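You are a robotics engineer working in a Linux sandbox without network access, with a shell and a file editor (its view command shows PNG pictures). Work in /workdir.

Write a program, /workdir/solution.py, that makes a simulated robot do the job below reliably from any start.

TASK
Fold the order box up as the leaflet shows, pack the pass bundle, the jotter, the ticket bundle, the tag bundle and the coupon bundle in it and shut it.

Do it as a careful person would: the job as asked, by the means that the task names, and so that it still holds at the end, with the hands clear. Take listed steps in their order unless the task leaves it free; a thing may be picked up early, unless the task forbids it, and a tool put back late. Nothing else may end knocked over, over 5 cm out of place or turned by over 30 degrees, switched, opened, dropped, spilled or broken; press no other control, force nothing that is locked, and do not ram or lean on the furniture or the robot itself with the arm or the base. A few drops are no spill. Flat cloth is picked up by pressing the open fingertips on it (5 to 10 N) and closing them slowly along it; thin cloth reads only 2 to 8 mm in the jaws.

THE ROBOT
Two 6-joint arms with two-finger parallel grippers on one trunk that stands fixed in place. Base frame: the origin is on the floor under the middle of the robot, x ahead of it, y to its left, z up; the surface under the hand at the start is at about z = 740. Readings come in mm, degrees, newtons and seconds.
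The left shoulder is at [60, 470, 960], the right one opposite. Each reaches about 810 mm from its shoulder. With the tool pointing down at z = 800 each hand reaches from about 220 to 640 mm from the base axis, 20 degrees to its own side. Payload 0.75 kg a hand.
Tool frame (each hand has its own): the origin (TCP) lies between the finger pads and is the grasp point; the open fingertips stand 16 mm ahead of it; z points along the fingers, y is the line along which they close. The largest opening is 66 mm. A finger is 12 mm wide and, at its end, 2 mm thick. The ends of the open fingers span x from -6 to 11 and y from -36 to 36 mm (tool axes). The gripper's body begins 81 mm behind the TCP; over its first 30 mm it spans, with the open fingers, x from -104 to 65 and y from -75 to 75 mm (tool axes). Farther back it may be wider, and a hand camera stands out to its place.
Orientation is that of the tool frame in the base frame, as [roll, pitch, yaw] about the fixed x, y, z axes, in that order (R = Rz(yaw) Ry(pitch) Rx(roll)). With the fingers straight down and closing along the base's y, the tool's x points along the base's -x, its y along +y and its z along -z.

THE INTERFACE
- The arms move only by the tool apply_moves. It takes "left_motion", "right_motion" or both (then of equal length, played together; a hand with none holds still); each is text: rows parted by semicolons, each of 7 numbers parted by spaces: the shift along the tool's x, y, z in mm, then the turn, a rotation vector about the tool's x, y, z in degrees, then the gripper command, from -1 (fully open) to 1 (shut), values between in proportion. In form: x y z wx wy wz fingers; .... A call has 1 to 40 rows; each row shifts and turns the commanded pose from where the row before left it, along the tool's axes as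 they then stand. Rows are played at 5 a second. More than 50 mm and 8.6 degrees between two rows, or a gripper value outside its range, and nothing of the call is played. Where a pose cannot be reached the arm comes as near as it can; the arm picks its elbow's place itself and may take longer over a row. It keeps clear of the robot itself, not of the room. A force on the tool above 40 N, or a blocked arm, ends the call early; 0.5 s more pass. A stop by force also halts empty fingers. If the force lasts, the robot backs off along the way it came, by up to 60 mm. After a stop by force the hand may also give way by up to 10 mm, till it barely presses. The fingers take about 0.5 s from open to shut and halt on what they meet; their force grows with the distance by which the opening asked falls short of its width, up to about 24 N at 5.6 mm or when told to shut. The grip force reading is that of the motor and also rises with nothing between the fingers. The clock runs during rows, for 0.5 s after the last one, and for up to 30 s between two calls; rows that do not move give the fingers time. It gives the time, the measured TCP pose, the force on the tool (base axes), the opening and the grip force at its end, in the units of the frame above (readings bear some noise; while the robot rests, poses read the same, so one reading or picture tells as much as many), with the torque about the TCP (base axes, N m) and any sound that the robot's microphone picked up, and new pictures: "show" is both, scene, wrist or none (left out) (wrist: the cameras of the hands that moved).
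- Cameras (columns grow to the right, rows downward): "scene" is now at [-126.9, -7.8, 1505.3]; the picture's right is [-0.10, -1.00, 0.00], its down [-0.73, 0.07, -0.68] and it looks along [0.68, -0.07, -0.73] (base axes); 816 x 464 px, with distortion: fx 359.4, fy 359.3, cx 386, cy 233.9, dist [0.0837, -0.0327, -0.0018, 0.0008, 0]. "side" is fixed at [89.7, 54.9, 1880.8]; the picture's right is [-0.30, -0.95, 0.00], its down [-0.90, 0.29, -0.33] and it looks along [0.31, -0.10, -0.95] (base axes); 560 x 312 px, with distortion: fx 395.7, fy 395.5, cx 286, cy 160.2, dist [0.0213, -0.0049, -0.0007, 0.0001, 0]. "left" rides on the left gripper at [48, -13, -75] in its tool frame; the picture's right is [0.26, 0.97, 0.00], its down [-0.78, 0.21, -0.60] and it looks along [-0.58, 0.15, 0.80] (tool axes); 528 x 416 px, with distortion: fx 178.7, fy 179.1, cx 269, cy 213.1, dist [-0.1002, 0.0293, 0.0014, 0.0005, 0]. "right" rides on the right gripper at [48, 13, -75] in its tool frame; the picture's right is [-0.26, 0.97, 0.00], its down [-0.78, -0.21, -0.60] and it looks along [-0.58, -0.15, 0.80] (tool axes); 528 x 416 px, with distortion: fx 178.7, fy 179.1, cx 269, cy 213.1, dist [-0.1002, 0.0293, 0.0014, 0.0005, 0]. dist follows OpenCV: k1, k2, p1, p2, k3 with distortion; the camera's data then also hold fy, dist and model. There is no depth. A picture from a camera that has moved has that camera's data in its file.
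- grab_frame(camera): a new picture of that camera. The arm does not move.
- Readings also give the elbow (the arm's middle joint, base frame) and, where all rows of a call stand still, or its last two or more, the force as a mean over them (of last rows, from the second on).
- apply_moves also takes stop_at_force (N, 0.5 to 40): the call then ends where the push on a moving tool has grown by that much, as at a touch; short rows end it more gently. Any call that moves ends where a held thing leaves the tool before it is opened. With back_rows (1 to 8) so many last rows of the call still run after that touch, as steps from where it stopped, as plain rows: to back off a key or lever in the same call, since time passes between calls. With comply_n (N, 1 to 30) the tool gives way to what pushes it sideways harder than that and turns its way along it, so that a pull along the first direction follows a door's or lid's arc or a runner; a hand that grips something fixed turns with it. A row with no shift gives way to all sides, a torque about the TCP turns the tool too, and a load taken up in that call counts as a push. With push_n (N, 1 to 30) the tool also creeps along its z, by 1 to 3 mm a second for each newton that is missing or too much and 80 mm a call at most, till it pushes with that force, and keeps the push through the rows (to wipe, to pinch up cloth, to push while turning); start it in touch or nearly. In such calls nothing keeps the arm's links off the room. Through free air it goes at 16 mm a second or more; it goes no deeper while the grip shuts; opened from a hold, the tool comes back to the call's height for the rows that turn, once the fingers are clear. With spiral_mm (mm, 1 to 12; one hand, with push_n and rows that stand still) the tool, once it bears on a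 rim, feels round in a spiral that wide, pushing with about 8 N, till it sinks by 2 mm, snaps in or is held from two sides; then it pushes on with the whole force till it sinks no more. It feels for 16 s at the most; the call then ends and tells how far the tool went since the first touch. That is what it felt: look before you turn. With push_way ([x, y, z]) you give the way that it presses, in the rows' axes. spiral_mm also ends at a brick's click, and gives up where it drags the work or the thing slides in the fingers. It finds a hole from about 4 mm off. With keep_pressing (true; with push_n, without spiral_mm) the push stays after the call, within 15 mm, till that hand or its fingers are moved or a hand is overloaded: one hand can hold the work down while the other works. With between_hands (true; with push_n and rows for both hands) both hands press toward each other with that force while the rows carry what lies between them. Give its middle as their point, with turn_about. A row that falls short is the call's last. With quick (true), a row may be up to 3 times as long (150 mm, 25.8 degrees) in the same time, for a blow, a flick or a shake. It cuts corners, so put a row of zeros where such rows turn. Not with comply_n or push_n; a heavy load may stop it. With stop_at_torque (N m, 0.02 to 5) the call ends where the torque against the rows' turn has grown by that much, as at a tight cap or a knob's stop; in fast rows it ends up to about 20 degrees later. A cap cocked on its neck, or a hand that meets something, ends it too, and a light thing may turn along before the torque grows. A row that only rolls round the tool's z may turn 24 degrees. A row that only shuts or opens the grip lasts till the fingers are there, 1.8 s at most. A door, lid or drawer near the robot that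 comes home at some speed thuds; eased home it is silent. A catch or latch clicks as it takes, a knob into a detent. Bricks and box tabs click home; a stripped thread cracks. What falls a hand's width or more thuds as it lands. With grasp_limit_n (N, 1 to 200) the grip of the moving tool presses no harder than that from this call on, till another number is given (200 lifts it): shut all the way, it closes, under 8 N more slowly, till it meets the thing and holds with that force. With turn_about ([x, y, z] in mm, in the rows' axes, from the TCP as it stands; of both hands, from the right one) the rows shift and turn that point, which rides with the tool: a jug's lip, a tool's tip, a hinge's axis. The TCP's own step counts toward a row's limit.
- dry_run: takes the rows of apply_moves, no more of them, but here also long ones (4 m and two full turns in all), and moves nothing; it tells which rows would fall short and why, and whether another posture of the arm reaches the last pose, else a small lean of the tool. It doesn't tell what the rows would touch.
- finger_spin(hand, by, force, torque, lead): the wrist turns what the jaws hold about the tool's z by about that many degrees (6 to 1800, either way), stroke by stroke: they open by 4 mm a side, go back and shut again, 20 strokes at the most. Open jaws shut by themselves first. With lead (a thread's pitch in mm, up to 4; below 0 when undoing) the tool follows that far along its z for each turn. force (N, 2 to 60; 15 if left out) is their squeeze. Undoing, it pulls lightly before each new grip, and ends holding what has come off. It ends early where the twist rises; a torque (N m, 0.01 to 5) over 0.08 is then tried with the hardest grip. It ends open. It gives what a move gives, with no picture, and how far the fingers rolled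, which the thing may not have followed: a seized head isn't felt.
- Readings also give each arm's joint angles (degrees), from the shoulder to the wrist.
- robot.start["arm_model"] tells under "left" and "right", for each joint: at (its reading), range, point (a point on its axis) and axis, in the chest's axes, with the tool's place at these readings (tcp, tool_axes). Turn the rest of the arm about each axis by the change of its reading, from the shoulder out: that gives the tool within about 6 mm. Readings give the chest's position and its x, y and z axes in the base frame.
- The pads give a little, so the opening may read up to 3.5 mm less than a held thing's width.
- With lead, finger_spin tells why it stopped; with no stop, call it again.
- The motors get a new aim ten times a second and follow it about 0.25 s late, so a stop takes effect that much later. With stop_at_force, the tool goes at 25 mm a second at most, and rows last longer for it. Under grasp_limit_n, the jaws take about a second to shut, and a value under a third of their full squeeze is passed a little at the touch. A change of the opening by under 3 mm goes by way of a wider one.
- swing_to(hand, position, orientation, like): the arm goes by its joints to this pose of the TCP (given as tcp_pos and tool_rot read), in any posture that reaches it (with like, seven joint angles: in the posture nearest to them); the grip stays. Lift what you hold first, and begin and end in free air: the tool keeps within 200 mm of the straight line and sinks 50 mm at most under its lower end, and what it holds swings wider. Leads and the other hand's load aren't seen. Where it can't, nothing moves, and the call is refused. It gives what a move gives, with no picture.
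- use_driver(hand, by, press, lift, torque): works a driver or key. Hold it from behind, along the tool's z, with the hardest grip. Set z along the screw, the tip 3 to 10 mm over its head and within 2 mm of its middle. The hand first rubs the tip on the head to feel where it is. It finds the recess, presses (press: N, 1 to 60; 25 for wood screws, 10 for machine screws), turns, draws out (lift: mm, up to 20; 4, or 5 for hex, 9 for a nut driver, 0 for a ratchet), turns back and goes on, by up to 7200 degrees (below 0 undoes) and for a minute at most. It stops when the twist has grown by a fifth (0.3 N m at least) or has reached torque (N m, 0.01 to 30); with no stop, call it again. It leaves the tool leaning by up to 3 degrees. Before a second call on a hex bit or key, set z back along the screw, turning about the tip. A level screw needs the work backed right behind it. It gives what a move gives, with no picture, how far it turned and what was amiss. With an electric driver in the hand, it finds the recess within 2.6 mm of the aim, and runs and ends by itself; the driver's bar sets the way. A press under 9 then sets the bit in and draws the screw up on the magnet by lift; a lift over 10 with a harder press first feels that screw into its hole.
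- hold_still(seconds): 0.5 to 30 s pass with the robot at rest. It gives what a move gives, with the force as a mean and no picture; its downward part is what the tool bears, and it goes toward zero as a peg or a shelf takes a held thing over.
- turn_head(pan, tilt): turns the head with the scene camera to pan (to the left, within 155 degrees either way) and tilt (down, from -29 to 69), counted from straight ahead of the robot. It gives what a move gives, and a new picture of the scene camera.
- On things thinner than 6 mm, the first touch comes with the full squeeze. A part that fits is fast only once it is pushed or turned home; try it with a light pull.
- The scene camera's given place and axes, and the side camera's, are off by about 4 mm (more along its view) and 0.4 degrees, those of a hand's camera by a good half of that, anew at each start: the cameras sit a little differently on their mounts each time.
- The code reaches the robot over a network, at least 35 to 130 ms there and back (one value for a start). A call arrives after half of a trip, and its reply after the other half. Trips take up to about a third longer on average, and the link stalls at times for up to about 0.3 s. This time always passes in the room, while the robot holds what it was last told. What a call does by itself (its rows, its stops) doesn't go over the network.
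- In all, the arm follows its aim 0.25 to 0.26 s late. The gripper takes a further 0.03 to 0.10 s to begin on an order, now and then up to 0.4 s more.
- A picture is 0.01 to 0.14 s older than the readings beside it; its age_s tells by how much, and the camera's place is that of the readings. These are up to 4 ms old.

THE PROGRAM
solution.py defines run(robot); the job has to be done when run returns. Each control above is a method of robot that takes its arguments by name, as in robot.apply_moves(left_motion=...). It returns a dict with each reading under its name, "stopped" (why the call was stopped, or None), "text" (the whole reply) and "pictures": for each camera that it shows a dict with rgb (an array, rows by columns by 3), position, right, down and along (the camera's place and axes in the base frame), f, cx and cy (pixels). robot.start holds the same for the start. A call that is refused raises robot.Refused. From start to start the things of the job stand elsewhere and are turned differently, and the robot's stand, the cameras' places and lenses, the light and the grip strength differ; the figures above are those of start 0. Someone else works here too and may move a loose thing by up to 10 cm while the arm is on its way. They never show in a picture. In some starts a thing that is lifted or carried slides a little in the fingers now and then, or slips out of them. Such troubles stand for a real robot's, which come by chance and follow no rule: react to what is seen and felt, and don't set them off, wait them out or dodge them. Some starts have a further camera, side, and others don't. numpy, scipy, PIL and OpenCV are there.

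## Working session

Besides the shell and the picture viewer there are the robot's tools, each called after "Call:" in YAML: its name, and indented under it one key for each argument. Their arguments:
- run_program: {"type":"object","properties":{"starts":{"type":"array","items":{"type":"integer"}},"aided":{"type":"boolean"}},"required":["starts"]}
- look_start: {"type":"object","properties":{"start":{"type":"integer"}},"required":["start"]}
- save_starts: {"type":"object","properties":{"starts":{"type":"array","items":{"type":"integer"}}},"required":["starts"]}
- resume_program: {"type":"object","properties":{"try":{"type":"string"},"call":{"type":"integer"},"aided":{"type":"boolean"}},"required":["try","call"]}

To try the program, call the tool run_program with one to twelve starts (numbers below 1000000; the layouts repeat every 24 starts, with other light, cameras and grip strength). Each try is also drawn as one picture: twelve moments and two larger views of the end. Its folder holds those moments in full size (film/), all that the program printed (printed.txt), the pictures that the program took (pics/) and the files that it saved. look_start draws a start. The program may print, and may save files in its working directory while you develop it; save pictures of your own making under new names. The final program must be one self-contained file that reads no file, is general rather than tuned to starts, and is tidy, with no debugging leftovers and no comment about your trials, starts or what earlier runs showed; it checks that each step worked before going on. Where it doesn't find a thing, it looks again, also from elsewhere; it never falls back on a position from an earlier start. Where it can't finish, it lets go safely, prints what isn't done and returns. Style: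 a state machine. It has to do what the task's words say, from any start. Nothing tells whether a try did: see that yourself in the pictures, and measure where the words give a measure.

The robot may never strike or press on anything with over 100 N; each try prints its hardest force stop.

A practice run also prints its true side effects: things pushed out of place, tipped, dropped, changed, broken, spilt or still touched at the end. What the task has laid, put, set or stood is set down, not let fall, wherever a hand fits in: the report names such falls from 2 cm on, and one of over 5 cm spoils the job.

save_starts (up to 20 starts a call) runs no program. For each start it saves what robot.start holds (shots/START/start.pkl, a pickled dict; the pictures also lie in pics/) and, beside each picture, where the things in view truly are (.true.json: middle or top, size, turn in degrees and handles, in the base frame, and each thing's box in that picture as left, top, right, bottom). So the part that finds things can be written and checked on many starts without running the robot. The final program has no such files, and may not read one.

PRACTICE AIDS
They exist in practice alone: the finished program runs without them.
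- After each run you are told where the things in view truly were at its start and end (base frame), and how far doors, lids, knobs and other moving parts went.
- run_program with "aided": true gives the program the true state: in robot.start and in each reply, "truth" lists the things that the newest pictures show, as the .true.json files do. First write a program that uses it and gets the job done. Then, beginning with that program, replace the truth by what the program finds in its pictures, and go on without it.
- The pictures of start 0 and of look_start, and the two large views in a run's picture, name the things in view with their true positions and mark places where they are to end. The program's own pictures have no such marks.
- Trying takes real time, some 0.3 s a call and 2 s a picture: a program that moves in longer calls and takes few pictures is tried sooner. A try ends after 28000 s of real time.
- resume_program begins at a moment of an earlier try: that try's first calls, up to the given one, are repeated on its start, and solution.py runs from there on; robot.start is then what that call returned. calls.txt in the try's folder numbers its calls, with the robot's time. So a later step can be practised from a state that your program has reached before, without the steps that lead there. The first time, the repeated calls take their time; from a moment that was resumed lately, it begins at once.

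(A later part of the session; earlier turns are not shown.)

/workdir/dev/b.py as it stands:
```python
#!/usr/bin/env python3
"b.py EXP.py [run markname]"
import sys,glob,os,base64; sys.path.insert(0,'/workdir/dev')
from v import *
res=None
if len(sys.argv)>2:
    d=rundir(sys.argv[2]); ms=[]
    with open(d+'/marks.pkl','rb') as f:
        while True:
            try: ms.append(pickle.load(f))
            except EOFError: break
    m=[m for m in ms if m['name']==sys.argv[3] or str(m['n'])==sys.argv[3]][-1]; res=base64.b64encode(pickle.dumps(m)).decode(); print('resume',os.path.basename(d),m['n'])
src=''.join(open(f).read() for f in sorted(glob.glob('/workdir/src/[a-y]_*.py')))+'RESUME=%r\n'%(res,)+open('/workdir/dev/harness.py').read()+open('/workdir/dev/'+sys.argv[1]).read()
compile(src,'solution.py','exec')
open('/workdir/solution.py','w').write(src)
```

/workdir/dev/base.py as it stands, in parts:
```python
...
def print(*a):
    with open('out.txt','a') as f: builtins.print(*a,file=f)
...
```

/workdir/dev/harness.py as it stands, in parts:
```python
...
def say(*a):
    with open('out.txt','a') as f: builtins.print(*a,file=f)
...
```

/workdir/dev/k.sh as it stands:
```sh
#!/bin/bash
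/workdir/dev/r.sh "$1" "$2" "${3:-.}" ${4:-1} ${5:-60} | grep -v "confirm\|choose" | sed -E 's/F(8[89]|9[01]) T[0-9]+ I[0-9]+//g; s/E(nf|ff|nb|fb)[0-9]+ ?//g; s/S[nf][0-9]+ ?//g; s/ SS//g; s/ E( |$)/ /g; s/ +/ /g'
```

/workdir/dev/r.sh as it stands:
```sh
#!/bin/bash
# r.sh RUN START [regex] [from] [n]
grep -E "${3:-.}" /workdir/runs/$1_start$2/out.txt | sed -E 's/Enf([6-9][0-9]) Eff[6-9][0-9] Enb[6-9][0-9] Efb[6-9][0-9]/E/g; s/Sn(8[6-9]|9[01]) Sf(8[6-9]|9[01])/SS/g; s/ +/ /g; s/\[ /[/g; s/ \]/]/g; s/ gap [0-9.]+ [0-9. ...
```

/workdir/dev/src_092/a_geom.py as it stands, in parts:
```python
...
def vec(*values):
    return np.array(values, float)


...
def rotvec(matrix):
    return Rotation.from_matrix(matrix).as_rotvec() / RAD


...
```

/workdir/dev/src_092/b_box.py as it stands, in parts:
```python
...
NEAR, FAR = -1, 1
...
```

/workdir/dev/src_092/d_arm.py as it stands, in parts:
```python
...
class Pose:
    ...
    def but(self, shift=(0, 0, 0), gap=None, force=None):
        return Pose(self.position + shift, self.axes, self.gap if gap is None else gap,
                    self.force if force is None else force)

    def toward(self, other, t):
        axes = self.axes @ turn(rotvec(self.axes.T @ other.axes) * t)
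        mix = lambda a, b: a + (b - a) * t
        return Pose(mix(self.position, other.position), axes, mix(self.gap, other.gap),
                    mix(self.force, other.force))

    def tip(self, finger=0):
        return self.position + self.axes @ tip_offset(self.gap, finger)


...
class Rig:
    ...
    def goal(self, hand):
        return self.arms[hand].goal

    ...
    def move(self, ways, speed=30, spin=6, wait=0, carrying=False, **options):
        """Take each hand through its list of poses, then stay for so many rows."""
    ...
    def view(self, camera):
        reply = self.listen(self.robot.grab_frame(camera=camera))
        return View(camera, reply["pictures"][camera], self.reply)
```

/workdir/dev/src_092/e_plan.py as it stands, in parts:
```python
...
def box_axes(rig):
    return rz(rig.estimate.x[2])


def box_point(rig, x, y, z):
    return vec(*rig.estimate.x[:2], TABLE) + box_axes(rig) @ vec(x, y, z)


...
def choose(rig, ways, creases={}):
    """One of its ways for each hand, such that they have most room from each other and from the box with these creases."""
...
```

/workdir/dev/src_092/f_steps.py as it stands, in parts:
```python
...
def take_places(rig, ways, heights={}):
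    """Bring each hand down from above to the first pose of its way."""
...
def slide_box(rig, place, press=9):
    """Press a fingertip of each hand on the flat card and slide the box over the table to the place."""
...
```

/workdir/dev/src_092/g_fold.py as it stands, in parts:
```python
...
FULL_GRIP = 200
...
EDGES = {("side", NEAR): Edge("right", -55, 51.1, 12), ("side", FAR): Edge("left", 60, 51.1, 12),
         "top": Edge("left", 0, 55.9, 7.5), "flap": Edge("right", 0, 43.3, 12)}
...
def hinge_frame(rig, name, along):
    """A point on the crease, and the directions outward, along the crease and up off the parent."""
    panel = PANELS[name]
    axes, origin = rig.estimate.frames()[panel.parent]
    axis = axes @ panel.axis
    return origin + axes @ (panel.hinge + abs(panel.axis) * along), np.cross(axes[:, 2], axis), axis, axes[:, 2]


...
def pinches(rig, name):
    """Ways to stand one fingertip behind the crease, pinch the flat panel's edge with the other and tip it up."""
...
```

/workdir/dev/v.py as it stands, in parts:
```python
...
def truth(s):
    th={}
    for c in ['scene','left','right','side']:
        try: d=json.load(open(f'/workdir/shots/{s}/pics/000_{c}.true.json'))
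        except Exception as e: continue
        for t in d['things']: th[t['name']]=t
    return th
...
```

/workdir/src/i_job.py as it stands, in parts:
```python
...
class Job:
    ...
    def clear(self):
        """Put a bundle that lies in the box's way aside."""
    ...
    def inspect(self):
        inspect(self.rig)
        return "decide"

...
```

```bash
cd /workdir && dev/k.sh 093 110 "pinch|tipped|MARK|fit" 42 22; cat > dev/t30.py <<'EOF'
import glob,re,collections
rows=[]
for f in sorted(glob.glob('/workdir/runs/0[6-9]*/out.txt')):
    L=open(f).read().split('\n')
    for i,l in enumerate(L):
        m=re.match(r"\s+pinch (\('side', -?1\)|top|flap) \[(.*)\] tq (\S+)",l)
        if m:
            nxt=[x for x in L[i+1:i+8] if x.startswith(('  pinched','  tipped'))][:2]
            if len(nxt)==2 and 'tipped' in nxt[1]:
                rows.append((f.split('/')[3],m[1],m[2],float(m[3]),nxt[0].split(']')[0].split('[')[1],*map(float,nxt[0].split(']')[1].split()),*map(float,nxt[1].split()[1:3])))
for name in ("('side', -1)","('side', 1)",'top','flap'):
    R=[r for r in rows if r[1]==name]; print(name,len(R),'lost',sum(r[-1]<3 for r in R))
for r in rows:
    if r[1]=="('side', 1)" and r[0]>'07': print(r[0],re.sub(' +',' ',r[2]),'| tq',r[3],'|',re.sub(' +',' ',r[4]),'|',*r[5:], 'LOST' if r[-1]<3 else '')
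EOF
python3 dev/t30.py
```

```text
 fit [92.7] [501] (406 34 2.3) Enf-25 Enb-24 || (403 29 2) Enf-26 Enb-26
 pinch ('side', 1) [-1.9 0.5 0.4] tq 0.34
 pinched [-3.2 -0.2 0.3] 54.6 10.5
 tipped 39.7 0.1
 PROBE tipped 174 || (401 30 3) Enb-26
 fit [94.5] [532] (402 35 4.0) Enf-25 Enb-24 || (399 30 3) Enf-26 Enb-26
 pinch ('side', 1) [-1.8 1.7 0.4] tq 0.07
 pinched [-2.2 0.6 0.7] 55.5 9.3
 tipped 40.9 0.2
 PROBE tipped 185 || (398 31 5) Enb-26
 fit [96.5] [567] (399 36 5.7) Enf-25 Enb-24 || (396 31 5) Enf-26 Enb-26
 fit [92.5] [486] (402 34 3.0) Enf-25 Enb-24 || (399 29 2) Enf-26 Enb-26
 fit [96.2 82.7 82.4] [558, 305, 300] (397 37 5.5) Enf-25 Eff-12 Enb-24 Efb-12 || (394 32 5) Enf-26 Eff-11 Enb-26 Efb-26
== MARK raise the far side wall call 214 t 319.1 (397 37 5.5) Enf-25 Eff-12 Enb-24 Efb-12 || (394 32 5) Enf-26 Eff-11 Enb-26 Efb-26
 fit [93.7] [515] (395 9 1.9) Enf-25 Eff-12 Enb-24 Efb-12 || (391 3 1) Enf-26 Eff-11 Enb-26 Efb-26
 fit [93.6] [504] (394 9 2.0) Eff-12 Enb-24 Efb-12 || (391 3 2) Eff-11 Enb-26 Efb-11
== MARK turn in ear 1 call 238 t 367.6 (394 9 2.0) Eff-12 Enb-24 Efb-12 || (391 3 2) Eff-11 Enb-26 Efb-11
 fit [93.2] [496] (394 9 1.9) Enb-24 Efb-12 || (391 4 1) Enb-26 Efb-11
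== MARK turn in ear 2 call 252 t 400.9 (394 9 1.9) Enb-24 Efb-12 || (391 4 1) Enb-26 Efb-11
 fit [95.4] [526] (392 9 2.8) Efb-12 || (389 4 2) Efb-11
== MARK turn in ear 3 call 266 t 438.4 (392 9 2.8) Efb-12 || (389 4 2) Efb-11
 fit [94.7] [523] (392 9 2.8) || (389 4 2) Efb-11
('side', -1) 63 lost 2
('side', 1) 112 lost 84
top 79 lost 7
flap 49 lost 3
072_start48 -0.6 0.1 1.2 | tq -0.11 | -1.4 -0.7 1.5 | 56.7 12.2 39.9 0.0 LOST
072_start49 0.7 1. 0.4 | tq -0.13 | -0.1 -0.3 0.7 | 58.2 10.0 41.0 0.1 LOST
072_start49 -1.4 1.7 0.4 | tq -0.2 | -3.3 -0.1 -0.1 | 55.2 7.3 47.7 10.3 
072_start50 1.9 2.8 0.2 | tq 0.04 | 0.2 1.6 0.  | 58.3 11.1 40.9 0.1 LOST
072_start50 -0.4 -0.3 0.2 | tq 0.07 | -1.6 -0.7 0.  | 57.1 11.7 41.5 0.1 LOST
072_start50 -0.2 -1.3 -0.2 | tq 0.11 | -0.5 -2. 0.4 | 57.7 10.5 41.2 0.0 LOST
072_start50  0.2 -1.1 -0.  | tq 0.54 | -1.8 -1.7 0.2 | 57.1 11.4 47.3 11.8 
072_start51 -1.6 -0.9 0.3 | tq 0.0 | -1.5 -1.7 0.3 | 56.4 9.5 40.5 0.1 LOST
072_start51 -0.6 -0.7 0.3 | tq 0.26 |  0.1 -1.6 0.5 | 56.1 8.2 40.8 0.1 LOST
072_start52  2.2 -1.6 1.2 | tq 0.35 |  0.2 -2.3 1.2 | 59.0 11.4 43.7 0.0 LOST
072_start52 -1.3 -0.2 0.5 | tq 0.39 | -1.4 -1. 1.  | 56.2 12.6 40.9 0.1 LOST
072_start53 -1.1 -1.2 -0.7 | tq -0.22 | -4.4 -2.6 -1.2 | 52.4 8.4 40.7 0.0 LOST
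072_start54  1.6 -0.5 0.7 | tq 0.44 |  0.6 -2.4 0.9 | 57.6 8.6 40.5 0.1 LOST
072_start54 -1.1 0.2 0.8 | tq 0.42 | -3.1 -0.3 0.7 | 56.0 10.2 47.7 10.1 
072_start55 -1.1 0.2 -0.1 | tq 0.4 | -2.8 -0.3 -0.1 | 57.0 10.1 50.9 6.0 
072_start56  1.2 2.7 -0.1 | tq 0.2 | -1.4 2.5 0.1 | 58.2 9.9 42.3 0.0 LOST
072_start56  0.1 2.3 -0.5 | tq 0.25 | -1.2 2.2 -0.4 | 58.3 10.0 49.5 5.1 
072_start57 -1.5 -0.2 0.3 | tq -0.19 | -1.5 -0.9 0.6 | 54.1 10.6 40.5 0.1 LOST
072_start57 -0.9 0.2 0.2 | tq 0.23 | -1.2 -0.7 0.8 | 56.3 10.9 41.6 0.1 LOST
076_start55 -1.3 -0.1 -0.2 | tq -0.45 | -4.7 -1.1 -0.3 | 55.3 9.7 43.1 0.1 LOST
078_start58 -2.3 1. -1.1 | tq 0.33 | -2.6 0.5 -1.1 | 53.1 8.6 40.7 0.0 LOST
078_start58 -2.2 2.3 -1.1 | tq 0.22 | -2.4 2.1 -1.  | 55.2 5.8 40.7 0.1 LOST
078_start58 -0.4 3.2 -1.3 | tq -0.18 | -1.1 3.1 -1.  | 56.5 8.8 40.7 0.0 LOST
078_start58 -2.9 4.1 -1.4 | tq 0.35 | -2.4 3.5 -1.2 | 54.4 9.7 40.7 0.1 LOST
078_start58 -3.9 5.3 -1.3 | tq -0.09 | -1.7 4.4 -1.2 | 53.5 5.4 40.3 0.1 LOST
078_start58 -4.2 1.4 -1.7 | tq 0.26 | -4.2 0.8 -1.3 | 51.9 10.6 40.7 0.1 LOST
078_start58  0.6 2.7 -1.5 | tq -0.33 | -3. 1.4 -2.1 | 54.6 5.3 41.2 0.0 LOST
078_start58  2.8 1.4 -1.4 | tq 0.35 |  1.1 0.3 -1.4 | 60.9 9.7 51.7 4.3 
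078_start59 -1.1 -0.8 0.7 | tq 0.33 | -2. -1.4 0.8 | 56.2 10.2 40.0 0.0 LOST
078_start60  0.3 -0.7 0.6 | tq 0.21 | -0.6 -1.7 0.8 | 56.4 10.6 41.7 0.0 LOST
078_start61  0.7 6.2 -0.2 | tq 0.13 | -1.1 5.7 0.2 | 57.4 9.9 40.6 0.0 LOST
078_start61 -0.9 0.5 -0.2 | tq 0.2 | -1. -0.7 0.1 | 56.6 9.6 42.7 0.0 LOST
078_start61 -2.4 -0.4 -0.1 | tq 0.26 | -1. -1.9 0.  | 55.3 8.3 47.9 6.2 
078_start62 -1.8 -0.5 0.5 | tq 0.1 | -1.4 -1.4 0.7 | 55.8 9.9 43.5 0.0 LOST
078_start63 1.1 3.5 1.3 | tq -0.4 | -1.8 1.1 0.7 | 54.1 7.3 41.0 0.0 LOST
078_start63 -1.9 -0.3 1.3 | tq 0.23 | -1.9 -0.7 1.5 | 57.6 9.4 44.2 0.0 LOST
078_start63 -1.2 1.4 1.1 | tq 0.22 | -1.5 0.6 1.3 | 57.8 9.8 47.7 9.5 
078_start64 -1.1 -0.4 0.1 | tq 0.42 | -1.5 -1.2 0.5 | 54.9 13.0 44.3 0.1 LOST
078_start64 -0.5 -1.2 -0.  | tq 0.51 | -0.1 -2.4 0.4 | 56.6 10.7 40.4 0.0 LOST
078_start65 -0.8 -0.3 -1.  | tq -0.07 | -1.6 -0.7 -0.5 | 55.4 11.0 40.5 0.0 LOST
078_start65  0.1 0.5 -1.  | tq 0.25 | -1.3 -0.2 -0.9 | 57.2 11.2 40.7 0.0 LOST
078_start65  0.1 0.6 -1.  | tq 0.3 | -2.1 0.2 -0.8 | 57.0 10.6 40.7 0.1 LOST
078_start65 -1.1 -0.7 -1.2 | tq -0.05 | -2. -1.5 -1.  | 55.9 9.8 47.5 11.0 
078_start66 -2.1 1.1 0.6 | tq -0.0 | -1.5 0. 0.7 | 54.4 9.3 41.2 0.0 LOST
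078_start67  1. -0.1 1.8 | tq -0.07 |  0. -1.4 1.9 | 58.7 10.2 40.5 0.0 LOST
078_start68 -2.2 -0.3 0.2 | tq -0.34 | -3.7 -2.1 -0.4 | 50.2 7.2 40.3 0.0 LOST
078_start68 -1. -0.1 0.2 | tq 0.36 | -2.9 -0.5 0.5 | 56.9 11.3 44.5 0.2 LOST
078_start68 -0.7 -0.9 0.2 | tq -0.32 | -2.6 -3.3 -0.4 | 48.8 7.7 40.0 0.0 LOST
078_start68 -1.1 0.3 0.2 | tq 0.4 | -2.5 -0.3 0.4 | 57.1 11.6 40.0 0.1 LOST
078_start68 1.3 1.1 0.3 | tq -0.16 | -0.2 -0. 0.6 | 56.9 11.5 47.5 11.2 
078_start69 -1.6 0. -0.2 | tq -0.07 | -1.8 -0.4 -0.1 | 56.2 9.5 40.7 0.1 LOST
078_start69 -0.9 0.8 -0.6 | tq 0.11 | -0.7 0.1 -0.3 | 56.3 9.1 41.0 0.0 LOST
078_start69 -0.2 3.2 -0.9 | tq 0.2 | -0.8 2.4 -0.5 | 57.4 9.6 40.9 0.1 LOST
078_start69 -0.9 -1. -0.7 | tq 0.25 | -1.3 -1.6 -0.7 | 56.6 10.3 47.6 10.1 
083_start82 -2.5 -0.4 -0.7 | tq -0.1 | -1.6 -1.2 -0.3 | 55.2 9.0 47.5 9.3 
083_start83 0. 0.3 0.1 | tq 0.2 | -1. -0.6 0.5 | 57.8 9.7 52.5 5.1 
083_start84 -2.6 3.3 0.1 | tq -0.28 | -4.3 1. -0.2 | 50.7 10.7 40.1 0.0 LOST
083_start84 -0.8 1.6 -0.  | tq 0.52 |  0.4 -0. 0.4 | 56.8 11.1 41.6 0.1 LOST
083_start85 -0.6 -1. 0.7 | tq -0.39 | -3. -3.4 0.2 | 51.9 7.4 40.3 0.1 LOST
083_start85 0.1 2.9 0.8 | tq -0.26 | -2.7 0.5 0.4 | 51.5 7.1 47.7 10.3 
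083_start86 -0.7 -0.5 0.5 | tq 0.16 | -1.1 -1.5 0.9 | 55.6 9.7 49.2 6.2 
083_start87 -2.9 0.8 1.6 | tq -0.03 | -3.2 0.3 1.7 | 55.2 9.8 45.1 0.0 LOST
083_start87 -0.6 2.7 1.4 | tq -0.37 | -3.1 0.2 0.9 | 53.3 5.5 40.3 0.1 LOST
083_start87 -0.2 -1.1 1.4 | tq 0.24 | -1.5 -2. 1.8 | 59.5 10.1 42.7 0.0 LOST
083_start87  0.7 -1.5 1.4 | tq 0.15 | -0.3 -2.7 1.4 | 60.5 10.0 43.2 0.1 LOST
083_start87 -2.4 0.3 1.2 | tq -0.25 | -4.1 -2.3 0.8 | 50.9 7.2 48.0 9.8 
085_start91 -0.5 -0.7 2.1 | tq -0.24 | -2.3 -3.4 1.4 | 51.5 10.5 43.3 0.1 LOST
085_start91 -0.1 -0.2 1.9 | tq -0.21 | -2.9 -2.2 1.4 | 53.4 10.4 47.6 11.4 
085_start93  0.8 -1.6 -0.7 | tq 0.4 |  0.8 -3.5 -0.5 | 56.3 10.1 40.6 0.0 LOST
085_start93 -1.5 0.1 -0.8 | tq -0.21 | -3.6 -1.7 -1.2 | 53.1 10.1 40.3 0.2 LOST
085_start93 -2.8 0.3 -1.  | tq 0.07 | -2.7 -0.2 -0.7 | 55.7 11.6 40.3 0.1 LOST
085_start98  0.7 1.2 -0.1 | tq 0.37 | -1.3 0.6 0.1 | 56.6 11.3 40.3 0.2 LOST
093_start106 -0.9 -0.6 -0.1 | tq -0.56 | -2.6 -1.9 -0.7 | 54.4 8.2 47.5 6.7 
093_start110 0.8 0.7 0.3 | tq 0.04 |  0.6 -1.1 0.5 | 55.8 12.8 44.0 0.0 LOST
093_start110 1.5 3.4 0.4 | tq -0.42 | -1. 1.2 -0.2 | 53.3 10.3 45.0 0.0 LOST
093_start110 0.3 3.9 0.2 | tq 0.2 | -1.1 2.9 0.3 | 57.0 10.1 40.0 0.1 LOST
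093_start110 -1.9 0.5 0.4 | tq 0.34 | -3.2 -0.2 0.3 | 54.6 10.5 39.7 0.1 LOST
093_start110 -1.8 1.7 0.4 | tq 0.07 | -2.2 0.6 0.7 | 55.5 9.3 40.9 0.2 LOST
```

```bash
cd /workdir && cat > dev/e29.py <<'EOF'
def experiment(g,st):
    rig=g; name=('side',FAR)
    for rep in range(2):
        hand = EDGES[name].hand
        _, out, axis, _ = hinge_frame(rig, name, 0)
        ways = choose(rig, {hand: pinches(rig, name)})
        take_places(rig, ways)
        _, pinch, lower, lower_pinch, tip, *leaving = ways[hand]
        def tell(tag):
            now=rig.now(hand); B=box_axes(rig); o=box_point(rig,0,0,0)
            tips=sorted([(now.tip(s)-o)@B for s in (1,-1)],key=lambda t:t[0])
            g.robot.truth.clear(); rig.view(hand); th=g.robot.truth
            say(g.robot.n,tag,'in',tips[0],'out',tips[1],'roterr',rotvec(now.axes@rig.goal(hand).axes.T)@B,'gap',rig.reply[hand+'_finger_gap'],rig.reply[hand+'_grip_force'],'F',np.array(rig.reply[hand+'_wrist_force'])@B,'tq %.2f'%(rig.reply[hand+'_torque']@axis),'S',th.get('order box left side',{}).get('now'),th.get('order box',{}).get('centre'))
        say('x axis',pinch.axes[:,0]@box_axes(rig),'z',pinch.axes[:,2]@box_axes(rig))
        tell('down')
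        rig.move({hand: [pinch.but(gap=pinch.gap - 8)]}, wait=2, grasp_limit_n=EDGES[name].squeeze)
        tell('pinched')
        for t in (0.1,0.2,0.35,0.5,0.75,1):
            rig.move({hand: [pinch.toward(tip,t).but(gap=tip.gap - 8)]})
            tell('t%.2f'%t)
        rig.move({hand: leaving}, grasp_limit_n=FULL_GRIP)
        rig.outcomes=[{name:10}]
        inspect(rig)
EOF
python3 dev/b.py e29.py 93:110 "raise the near side wall"
```

```text
resume 093_start110 124
```

Call:
resume_program:
  try: "093_start110"
  call: 124
  aided: true

```text
start 110: the program ran to its end; ended at 233 s after 46 calls; force stops 0; side effects: none; picture: runs/099_start110/film.png
truly, at the start (base frame, mm): order box middle [349.0, 162.0, 741.0], turned -174.0 degrees; pass bundle middle [260.0, 431.0, 748.0], turned 115.0 degrees; order box inside top [349.0, 160.0, 743.0], turned -174.0 degrees; jotter middle [567.0, 387.0, 748.0], turned 113.0 degrees; ticket bundle middle [351.0, -279.0, 748.0], turned 145.0 degrees; tag bundle middle [445.0, -409.0, 748.0], turned 76.0 degrees; coupon bundle middle [625.0, -249.0, 748.0], turned 113.0 degrees; order box front wall middle [336.0, 278.0, 741.0], turned to -0.0 degrees (shut 90.0, open 0.0); order box wall top middle [333.0, 307.0, 741.0], turned to -0.0 degrees (shut 90.0, open 0.0); order box left side middle [471.0, 175.0, 741.0], turned to 0.0 degrees (shut 90.0, open 0.0); order box left front ear middle [458.0, 292.0, 741.0], turned to -0.0 degrees (shut 90.0, open 0.0); order box inner wall middle [330.0, 335.0, 741.0], turned to -0.0 degrees (shut 90.0, open 0.0); order box lid middle [374.0, -66.0, 741.0], turned to 0.0 degrees (shut 90.0, open 0.0); order box right side middle [228.0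, 148.0, 741.0], turned to 0.0 degrees (shut 90.0, open 0.0); order box right lid wing middle [263.0, -82.0, 741.0], turned to 0.0 degrees (shut 90.0, open 0.0); order box right front ear middle [215.0, 265.0, 741.0], turned to -0.0 degrees (shut 90.0, open 0.0)
truly, at the end (base frame, mm): order box middle [407.0, 37.0, 741.0], turned -178.0 degrees; pass bundle middle [260.0, 431.0, 748.0], turned 115.0 degrees; order box inside top [407.0, 35.0, 743.0], turned -178.0 degrees; jotter middle [567.0, 387.0, 748.0], turned 113.0 degrees; ticket bundle middle [316.0, -436.0, 748.0], turned -172.0 degrees; tag bundle middle [436.0, -437.0, 748.0], turned 6.0 degrees; coupon bundle middle [625.0, -249.0, 748.0], turned 113.0 degrees; order box right back ear middle [302.0, -81.0, 767.0], turned to -25.7 degrees (shut 90.0, open 0.0); order box right front ear middle [293.0, 147.0, 767.0], turned to -25.7 degrees (shut 90.0, open 0.0); order box wall top middle [401.0, 183.0, 742.0], turned to 0.6 degrees (shut 90.0, open 0.0); order box inner wall middle [400.0, 211.0, 742.0], turned to -0.1 degrees (shut 90.0, open 0.0); order box front wall middle [402.0, 154.0, 742.0], turned to 0.1 degrees (shut 90.0, open 0.0); order box back wall middle [411.0, -80.0, 742.0], turned to 0.0 degrees (shut 90.0, open 0.0); order box lid middle [415.0, -192.0, 742.0], turned to -0.0 degrees (shut 90.0, open 0.0); order box right lid wing middle [303.0, -200.0, 742.0], turned to 0.4 degrees (shut 90.0, open 0.0); order box right side middle [310.0, 33.0, 767.0], turned to 89.3 degrees (shut 90.0, open 0.0)
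truly, parts that move: order box front wall turns from 90 (shut) to 0 (open) degrees: -0 at the start, -0.1 to 0.6 on the way, 0.1 at the end; order box wall top turns from 90 (shut) to 0 (open) degrees: -0 at the start, -0 to 0.6 on the way, 0.6 at the end; order box left side turns from 90 (shut) to 0 (open) degrees: 0 at the start, 0 to 15.2 on the way, 0.2 at the end; order box left front ear turns from 90 (shut) to 0 (open) degrees: -0 at the start, -0 to 1.4 on the way, 1.2 at the end; order box inner wall turns from 90 (shut) to 0 (open) degrees: -0 at the start, -0.1 to -0 on the way, -0.1 at the end; order box lid turns from 90 (shut) to 0 (open) degrees: 0 at the start, -0.2 to 0.1 on the way, -0 at the end; order box right side turns from 90 (shut) to 0 (open) degrees: 0 at the start, 0 to 151.9 on the way, 89.3 at the end; order box right lid wing turns from 90 (shut) to 0 (open) degrees: 0 at the start, 0 to 0.4 on the way, 0.4 at the end
```

```bash
cd /workdir && sed -E 's/ +/ /g; s/\[ /[/g' runs/099_start110/out.txt | cut -c1-220
```

```text
 choose {'left': 12}
 confirm 1.00 [0.1 0. 0. ]
x axis [-0. 1. -0.3] z [-0. -0.3 -1. ]
128 down in [90.6 59.5 3.9] out [152.5 59.9 1.3] roterr [-0.1 -0.2 0.3] gap 62.0 0.3 F [7.7 -6.1 19.5] tq -0.20 S 0.1 [409.0, 35.0, 741.0]
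130 pinched in [90.6 61.6 4. ] out [146. 62.1 1.6] roterr [0.1 -0. 0.6] gap 55.5 10.5 F [9.6 -6.1 15.4] tq -0.42 S 0.2 [407.0, 36.0, 742.0]
132 t0.10 in [90.3 61.6 4.5] out [145.8 62.3 5.3] roterr [-0.2 0.5 0.7] gap 55.5 10.6 F [8.4 -5.7 15.4] tq -0.53 S 3.9 [407.0, 36.0, 741.0]
134 t0.20 in [90. 61.7 4.1] out [145. 62.5 8.6] roterr [0.2 0.4 0.9] gap 55.2 9.9 F [8.6 -5.7 16.2] tq -0.64 S 8.4 [407.0, 36.0, 741.0]
136 t0.35 in [89.7 62.1 4.4] out [143.7 63. 14.2] roterr [-0.2 0.5 0.9] gap 54.9 12.5 F [7.7 -5.1 17.9] tq -0.72 S 14.8 [407.0, 36.0, 741.0]
138 t0.50 in [91.5 62.1 4.3] out [130.8 62.5 15.5] roterr [0.5 0.7 0.7] gap 40.9 0.0 F [1.8 -0.1 20.4] tq -0.54 S 0.1 [407.0, 36.0, 742.0]
140 t0.75 in [91.2 62.3 4.4] out [127.5 62.4 21.7] roterr [0.6 0.9 0.5] gap 40.3 0.1 F [0.5 -0. 19.6] tq -0.38 S 0.1 [407.0, 36.0, 742.0]
142 t1.00 in [90.4 62. 4.5] out [123.1 62.2 27.6] roterr [0.4 0.8 0.7] gap 40.0 0.1 F [-0.7 -0.1 16.3] tq -0.21 S 0.1 [407.0, 36.0, 742.0]
 fit [94.6] [555] (410 42 2.3) Sn91 Enf-25 Enb-24 || (407 36 2) Sn89 Enf-26 Enb-26
 choose {'left': 13}
 confirm 1.00 [0.5 0. 0. ]
x axis [-0. 1. -0.3] z [-0. -0.3 -1. ]
151 down in [89.5 61.3 4.1] out [153.6 60.9 1.3] roterr [0.1 -0.1 -0.4] gap 64.2 4.7 F [1.6 -0.9 21.6] tq 0.12 S 0.1 [406.0, 37.0, 741.0]
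153 pinched in [91.3 61.6 4.2] out [148.2 61.8 1.6] roterr [-0.1 -0. 0.1] gap 57.0 9.9 F [10.2 -5.7 15.1] tq -0.42 S 0.1 [407.0, 37.0, 741.0]
155 t0.10 in [90.8 62. 3.9] out [147.8 62.4 5.1] roterr [0.1 0.1 0.4] gap 57.0 12.7 F [8.1 -6. 15.8] tq -0.60 S 4.4 [407.0, 37.0, 741.0]
157 t0.20 in [90.7 62. 4.3] out [147.2 62.5 8.9] roterr [-0.1 0.5 0.5] gap 56.7 12.9 F [7.2 -4.2 16.9] tq -0.67 S 8.4 [407.0, 37.0, 741.0]
159 t0.35 in [90.3 62.1 4.4] out [145.7 62.6 14.7] roterr [-0.4 0.4 0.5] gap 56.4 11.2 F [7.8 -5.5 16.9] tq -0.64 S 15.2 [407.0, 37.0, 741.0]
161 t0.50 in [91.6 62.1 4.1] out [131.3 62.5 15.3] roterr [0.4 0.9 0.6] gap 41.2 0.0 F [-2. 0.9 21.8] tq -0.38 S 0.1 [407.0, 37.0, 742.0]
163 t0.75 in [91.4 62. 4.3] out [127.9 62.1 21.5] roterr [0.4 1.1 0.4] gap 40.3 0.1 F [-0.3 -1.7 19.4] tq -0.35 S 0.1 [407.0, 37.0, 741.0]
165 t1.00 in [90.8 61.8 4.8] out [123.6 62.1 27.8] roterr [0. 1. 0.5] gap 40.0 0.0 F [0.9 -1.1 15. ] tq -0.16 S 0.1 [407.0, 37.0, 741.0]
 fit [95.] [560] (410 43 2.6) Sn91 Enf-25 Enb-24 || (407 37 2) Sn89 Enf-26 Enb-26
```

```bash
cd /workdir && sed -i 's/    for rep in range(2):/    slide_box(rig,vec(388,55,0)); inspect(rig)\n    for rep in range(1):/' dev/e29.py && python3 dev/b.py e29.py 93:110 "raise the near side wall"
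```

```text
resume 093_start110 124
```

Call:
resume_program:
  try: "093_start110"
  call: 124
  aided: true

```text
start 110: the program ran to its end; ended at 226 s after 33 calls; force stops 0; side effects: none; picture: runs/100_start110/film.png
truly, at the start (base frame, mm): order box middle [349.0, 162.0, 741.0], turned -174.0 degrees; pass bundle middle [260.0, 431.0, 748.0], turned 115.0 degrees; order box inside top [349.0, 160.0, 743.0], turned -174.0 degrees; jotter middle [567.0, 387.0, 748.0], turned 113.0 degrees; ticket bundle middle [351.0, -279.0, 748.0], turned 145.0 degrees; tag bundle middle [445.0, -409.0, 748.0], turned 76.0 degrees; coupon bundle middle [625.0, -249.0, 748.0], turned 113.0 degrees; order box front wall middle [336.0, 278.0, 741.0], turned to -0.0 degrees (shut 90.0, open 0.0); order box wall top middle [333.0, 307.0, 741.0], turned to -0.0 degrees (shut 90.0, open 0.0); order box left side middle [471.0, 175.0, 741.0], turned to 0.0 degrees (shut 90.0, open 0.0); order box left front ear middle [458.0, 292.0, 741.0], turned to -0.0 degrees (shut 90.0, open 0.0); order box inner wall middle [330.0, 335.0, 741.0], turned to -0.0 degrees (shut 90.0, open 0.0); order box lid middle [374.0, -66.0, 741.0], turned to 0.0 degrees (shut 90.0, open 0.0); order box right side middle [228.0, 148.0, 741.0], turned to 0.0 degrees (shut 90.0, open 0.0); order box right lid wing middle [263.0, -82.0, 741.0], turned to 0.0 degrees (shut 90.0, open 0.0); order box right front ear middle [215.0, 265.0, 741.0], turned to -0.0 degrees (shut 90.0, open 0.0)
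truly, at the end (base frame, mm): order box middle [384.0, 48.0, 741.0], turned -178.0 degrees; pass bundle middle [260.0, 431.0, 748.0], turned 115.0 degrees; order box inside top [384.0, 47.0, 743.0], turned -178.0 degrees; jotter middle [567.0, 387.0, 748.0], turned 113.0 degrees; ticket bundle middle [316.0, -436.0, 748.0], turned -172.0 degrees; tag bundle middle [436.0, -437.0, 748.0], turned 6.0 degrees; coupon bundle middle [625.0, -249.0, 748.0], turned 113.0 degrees; order box right front ear middle [271.0, 160.0, 767.0], turned to -25.7 degrees (shut 90.0, open 0.0); order box right back ear middle [278.0, -69.0, 767.0], turned to -25.7 degrees (shut 90.0, open 0.0); order box wall top middle [380.0, 194.0, 742.0], turned to 1.0 degrees (shut 90.0, open 0.0); order box inner wall middle [379.0, 223.0, 743.0], turned to -0.1 degrees (shut 90.0, open 0.0); order box front wall middle [380.0, 166.0, 742.0], turned to 0.3 degrees (shut 90.0, open 0.0); order box back wall middle [387.0, -69.0, 742.0], turned to 0.0 degrees (shut 90.0, open 0.0); order box lid middle [390.0, -181.0, 742.0], turned to -0.0 degrees (shut 90.0, open 0.0); order box right lid wing middle [278.0, -187.0, 742.0], turned to 0.4 degrees (shut 90.0, open 0.0); order box right side middle [287.0, 46.0, 767.0], turned to 89.1 degrees (shut 90.0, open 0.0)
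truly, parts that move: order box front wall turns from 90 (shut) to 0 (open) degrees: -0 at the start, -0.1 to 0.4 on the way, 0.3 at the end; order box wall top turns from 90 (shut) to 0 (open) degrees: -0 at the start, -0 to 1.1 on the way, 1 at the end; order box left side turns from 90 (shut) to 0 (open) degrees: 0 at the start, 0 to 21.9 on the way, 7.6 at the end; order box left front ear turns from 90 (shut) to 0 (open) degrees: -0 at the start, -0 to 1.3 on the way, 0.9 at the end; order box inner wall turns from 90 (shut) to 0 (open) degrees: -0 at the start, -0.1 to -0 on the way, -0.1 at the end; order box lid turns from 90 (shut) to 0 (open) degrees: 0 at the start, 0 to 0.1 on the way, -0 at the end; order box right side turns from 90 (shut) to 0 (open) degrees: 0 at the start, 0 to 89.6 on the way, 89.1 at the end; order box right lid wing turns from 90 (shut) to 0 (open) degrees: 0 at the start, 0 to 0.4 on the way, 0.4 at the end
```

```bash
cd /workdir && sed -E 's/ +/ /g; s/\[ /[/g' runs/100_start110/out.txt | cut -c1-220
```

```text
 choose 90 163
 confirm 1.00 [0.1 0. 0. ]
 fit [92.4] [500] (391 53 0.8) Sn91 Enf-25 Enb-24 || (388 48 0) Sn89 Enf-26 Enb-26
 choose {'left': 17}
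 confirm 1.00 [0.5 0.1 0. ]
x axis [-0. 1. -0.1] z [-0. -0.1 -1. ]
138 down in [91.3 60.2 3.2] out [152.9 60.4 0.3] roterr [0.1 0. 0.2] gap 61.7 0.1 F [-1.7 1.7 19.9] tq 0.42 S 0.1 [388.0, 48.0, 741.0]
140 pinched in [91.8 60.5 3.1] out [148.5 60.8 0.8] roterr [-0. -0.3 0.3] gap 56.7 9.8 F [8.5 -4.8 15.1] tq -0.33 S 0.5 [389.0, 48.0, 742.0]
142 t0.10 in [91.6 60.6 3.1] out [148.3 61. 4.3] roterr [-0.1 0. 0.4] gap 56.7 12.8 F [8.3 -5.5 15.8] tq -0.62 S 4.5 [389.0, 48.0, 741.0]
144 t0.20 in [91.3 60.7 3.4] out [147.5 61.1 8.1] roterr [-0.1 0.3 0.4] gap 56.4 12.7 F [8.8 -5.6 16. ] tq -0.55 S 8.7 [388.0, 48.0, 741.0]
146 t0.35 in [91.2 60.9 3.3] out [146.3 61.4 13.6] roterr [-0.2 0.3 0.5] gap 56.1 11.4 F [7.9 -5.8 14.8] tq -0.61 S 15.3 [388.0, 48.0, 741.0]
148 t0.50 in [90.9 61.1 3.5] out [144.4 61.7 19.4] roterr [-0.1 0.2 0.6] gap 55.8 10.2 F [8.4 -5.4 15.5] tq -0.60 S 21.9 [388.0, 48.0, 741.0]
150 t0.75 in [95.2 63.6 3.2] out [131.1 63.5 20.8] roterr [0.4 0.3 0.1] gap 40.0 0.0 F [3.3 -2. 17. ] tq -0.12 S 7.6 [385.0, 49.0, 742.0]
152 t1.00 in [94.7 63.8 3.3] out [127.1 64.1 26.2] roterr [0.2 0.8 0.7] gap 39.7 0.0 F [6.3 -5.7 11.6] tq 0.02 S 7.6 [385.0, 49.0, 742.0]
 fit [91.7] [464] (387 54 2.1) Sn91 Sf8 Enf-25 Enb-24 || (384 48 2) Sn89 Sf8 Enf-26 Enb-26
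```

```bash
cd /workdir && cat > dev/e30.py <<'EOF'
PRESS=25; SQUEEZE=16
def experiment(g,st):
    rig=g; name=('side',FAR)
    slide_box(rig,vec(378,55,0)); inspect(rig)
    hand = EDGES[name].hand
    _, out, axis, _ = hinge_frame(rig, name, 0)
    ways = choose(rig, {hand: [(c,[p.but(force=p.force*PRESS/19) for p in ps]) for c,ps in pinches(rig, name)]})
    take_places(rig, ways)
    _, pinch, lower, lower_pinch, tip, *leaving = ways[hand]
    def tell(tag):
        now=rig.now(hand); B=box_axes(rig); o=box_point(rig,0,0,0)
        tips=sorted([(now.tip(s)-o)@B for s in (1,-1)],key=lambda t:t[0])
        g.robot.truth.clear(); rig.view(hand); th=g.robot.truth
        say(g.robot.n,tag,'in',tips[0],'out',tips[1],'gap',rig.reply[hand+'_finger_gap'],rig.reply[hand+'_grip_force'],'F',np.array(rig.reply[hand+'_wrist_force'])@B,'tq %.2f'%(rig.reply[hand+'_torque']@axis),'S',th.get('order box left side',{}).get('now'),th.get('order box',{}).get('centre'))
    say('x axis',pinch.axes[:,0]@box_axes(rig),'z',pinch.axes[:,2]@box_axes(rig))
    tell('down')
    rig.move({hand: [pinch.but(gap=pinch.gap - 8)]}, wait=2, grasp_limit_n=SQUEEZE)
    tell('pinched')
    for t in (0.35,0.5,0.6,0.7,0.85,1):
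        rig.move({hand: [pinch.toward(tip,t).but(gap=tip.gap - 8)]})
        tell('t%.2f'%t)
    rig.move({hand: leaving}, grasp_limit_n=FULL_GRIP)
    rig.outcomes=[{name:10}]
    inspect(rig)
EOF
python3 dev/b.py e30.py 93:110 "raise the near side wall"
```

```text
resume 093_start110 124
```

Call:
resume_program:
  try: "093_start110"
  call: 124
  aided: true

```text
start 110: the program ran to its end; ended at 227 s after 33 calls; force stops 0; side effects: none; picture: runs/101_start110/film.png
truly, at the start (base frame, mm): order box middle [349.0, 162.0, 741.0], turned -174.0 degrees; pass bundle middle [260.0, 431.0, 748.0], turned 115.0 degrees; order box inside top [349.0, 160.0, 743.0], turned -174.0 degrees; jotter middle [567.0, 387.0, 748.0], turned 113.0 degrees; ticket bundle middle [351.0, -279.0, 748.0], turned 145.0 degrees; tag bundle middle [445.0, -409.0, 748.0], turned 76.0 degrees; coupon bundle middle [625.0, -249.0, 748.0], turned 113.0 degrees; order box front wall middle [336.0, 278.0, 741.0], turned to -0.0 degrees (shut 90.0, open 0.0); order box wall top middle [333.0, 307.0, 741.0], turned to -0.0 degrees (shut 90.0, open 0.0); order box left side middle [471.0, 175.0, 741.0], turned to 0.0 degrees (shut 90.0, open 0.0); order box left front ear middle [458.0, 292.0, 741.0], turned to -0.0 degrees (shut 90.0, open 0.0); order box inner wall middle [330.0, 335.0, 741.0], turned to -0.0 degrees (shut 90.0, open 0.0); order box lid middle [374.0, -66.0, 741.0], turned to 0.0 degrees (shut 90.0, open 0.0); order box right side middle [228.0, 148.0, 741.0], turned to 0.0 degrees (shut 90.0, open 0.0); order box right lid wing middle [263.0, -82.0, 741.0], turned to 0.0 degrees (shut 90.0, open 0.0); order box right front ear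 middle [215.0, 265.0, 741.0], turned to -0.0 degrees (shut 90.0, open 0.0)
truly, at the end (base frame, mm): order box middle [376.0, 50.0, 741.0], turned -178.0 degrees; pass bundle middle [260.0, 431.0, 748.0], turned 115.0 degrees; order box inside top [376.0, 48.0, 743.0], turned -178.0 degrees; jotter middle [567.0, 387.0, 748.0], turned 113.0 degrees; ticket bundle middle [316.0, -436.0, 748.0], turned -172.0 degrees; tag bundle middle [436.0, -437.0, 748.0], turned 6.0 degrees; coupon bundle middle [625.0, -249.0, 748.0], turned 113.0 degrees; order box right front ear middle [263.0, 161.0, 767.0], turned to -25.7 degrees (shut 90.0, open 0.0); order box right back ear middle [270.0, -67.0, 767.0], turned to -25.7 degrees (shut 90.0, open 0.0); order box wall top middle [371.0, 196.0, 742.0], turned to 0.8 degrees (shut 90.0, open 0.0); order box inner wall middle [370.0, 224.0, 742.0], turned to -0.1 degrees (shut 90.0, open 0.0); order box front wall middle [372.0, 167.0, 742.0], turned to 0.2 degrees (shut 90.0, open 0.0); order box back wall middle [379.0, -67.0, 742.0], turned to 0.0 degrees (shut 90.0, open 0.0); order box lid middle [383.0, -179.0, 742.0], turned to -0.0 degrees (shut 90.0, open 0.0); order box right lid wing middle [271.0, -186.0, 742.0], turned to 0.4 degrees (shut 90.0, open 0.0); order box right side middle [279.0, 47.0, 767.0], turned to 89.1 degrees (shut 90.0, open 0.0)
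truly, parts that move: order box front wall turns from 90 (shut) to 0 (open) degrees: -0 at the start, -0.1 to 0.2 on the way, 0.2 at the end; order box wall top turns from 90 (shut) to 0 (open) degrees: -0 at the start, -0 to 0.8 on the way, 0.8 at the end; order box left side turns from 90 (shut) to 0 (open) degrees: 0 at the start, 0 to 14.9 on the way, 4.5 at the end; order box left front ear turns from 90 (shut) to 0 (open) degrees: -0 at the start, -0 to 1.3 on the way, 1.1 at the end; order box inner wall turns from 90 (shut) to 0 (open) degrees: -0 at the start, -0.1 to -0 on the way, -0.1 at the end; order box lid turns from 90 (shut) to 0 (open) degrees: 0 at the start, 0 to 0.1 on the way, -0 at the end; order box right side turns from 90 (shut) to 0 (open) degrees: 0 at the start, 0 to 89.6 on the way, 89.1 at the end; order box right lid wing turns from 90 (shut) to 0 (open) degrees: 0 at the start, 0 to 0.4 on the way, 0.4 at the end
```

```bash
cd /workdir && sed -E 's/ +/ /g; s/\[ /[/g' runs/101_start110/out.txt | cut -c1-220; python3 dev/m.py runs/101_start110 138l 140l 142l 146l 148l 152l
```

```text
 choose 90 163
 confirm 1.00 [0.1 0. 0. ]
 fit [91.9] [487] (383 54 1.1) Sn91 Enf-25 Enb-24 || (379 48 1) Sn89 Enf-26 Enb-26
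 choose {'left': 17}
 confirm 1.00 [0.4 0.1 0. ]
x axis [-0. 1. -0.1] z [-0. -0.1 -1. ]
138 down in [91.3 57.7 2.9] out [152.9 58.2 0.3] gap 61.7 0.1 F [5.5 -3.1 29.1] tq -0.43 S 0.2 [379.0, 48.0, 741.0]
140 pinched in [91.2 58.6 3.2] out [147.2 59.3 0.7] gap 56.1 15.5 F [9.1 -6.7 18.9] tq -0.43 S 0.2 [379.0, 49.0, 742.0]
142 t0.35 in [90.3 59.4 3.3] out [144.9 60.3 13.3] gap 55.5 13.8 F [9.3 -6.9 20.7] tq -0.78 S 14.9 [378.0, 49.0, 741.0]
144 t0.50 in [94.3 61.8 3.5] out [135.6 62.2 15.7] gap 43.1 0.1 F [5.5 -4.1 19.3] tq -0.23 S 4.5 [377.0, 50.0, 742.0]
146 t0.60 in [94.6 61.9 3.3] out [132.1 62. 17.3] gap 40.0 0.0 F [2.6 -1.7 22.4] tq -0.14 S 4.5 [377.0, 50.0, 742.0]
148 t0.70 in [94.3 61.9 3.6] out [130.6 62.1 19.6] gap 39.7 0.2 F [6.3 -5.5 19.1] tq -0.30 S 4.5 [377.0, 50.0, 742.0]
150 t0.85 in [94. 61.9 3.7] out [128.2 62.1 23.2] gap 39.4 0.0 F [6.9 -6. 19.3] tq -0.18 S 4.5 [377.0, 50.0, 742.0]
152 t1.00 in [94.1 62. 3.9] out [126. 62.5 26.5] gap 39.1 0.0 F [7.4 -6.1 16.7] tq -0.01 S 4.5 [377.0, 50.0, 742.0]
 fit [94.4] [503] (379 55 2.3) Sn91 Sf5 Enf-25 Enb-24 || (376 50 2) Sn89 Sf4 Enf-26 Enb-26
```

View /workdir/pics/m.png

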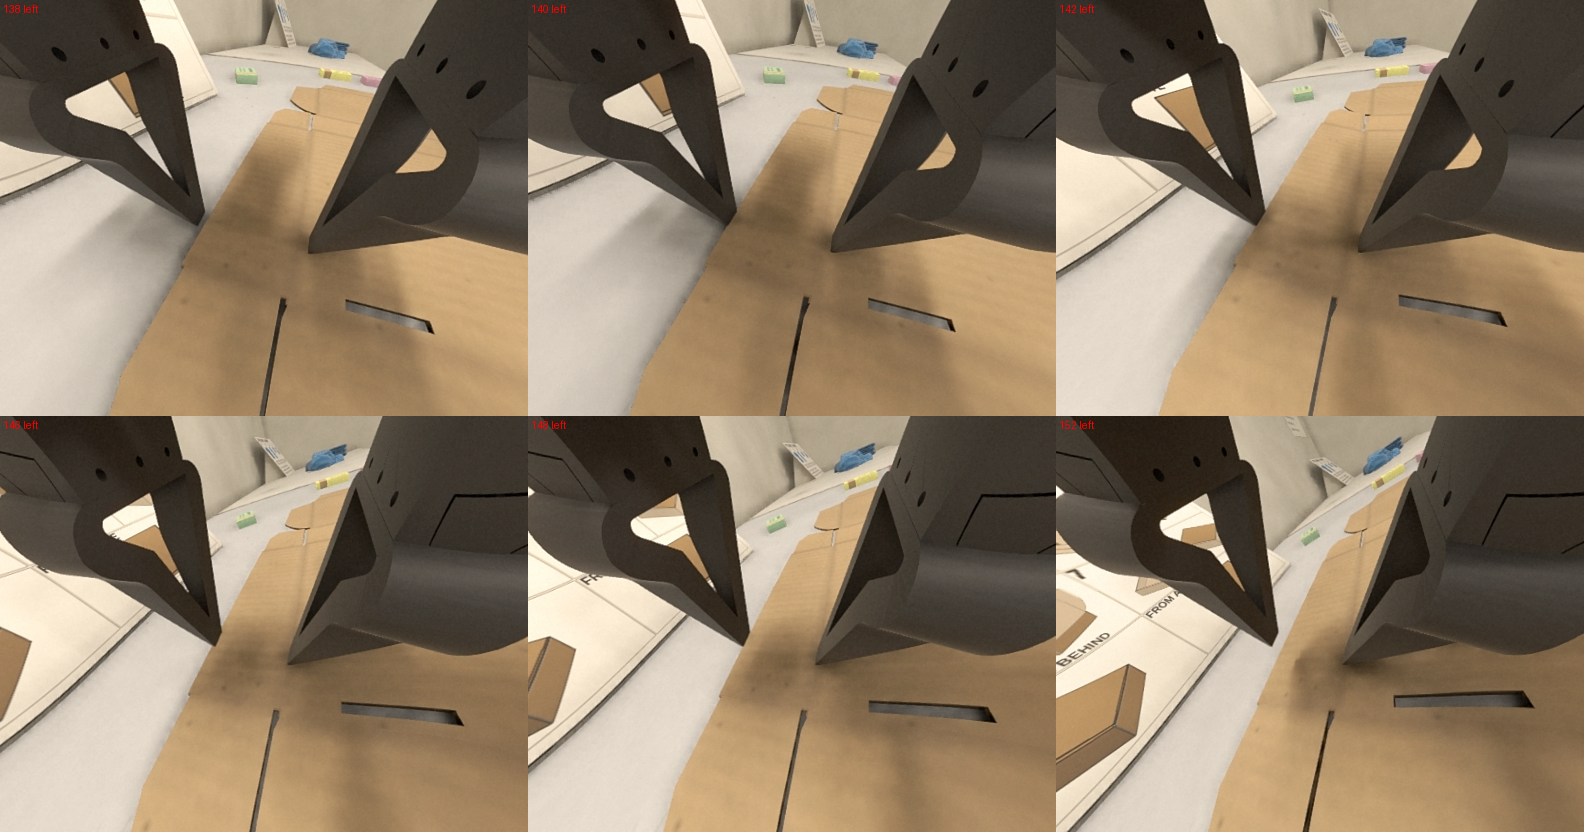

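```bash
cd /workdir && sed -i 's/^PRESS=25; SQUEEZE=16/PRESS=21; SQUEEZE=7.5/; s/vec(378,55,0)/vec(388,55,0)/' dev/e30.py && python3 dev/b.py e30.py 93:110 "raise the near side wall"
```

```text
resume 093_start110 124
```

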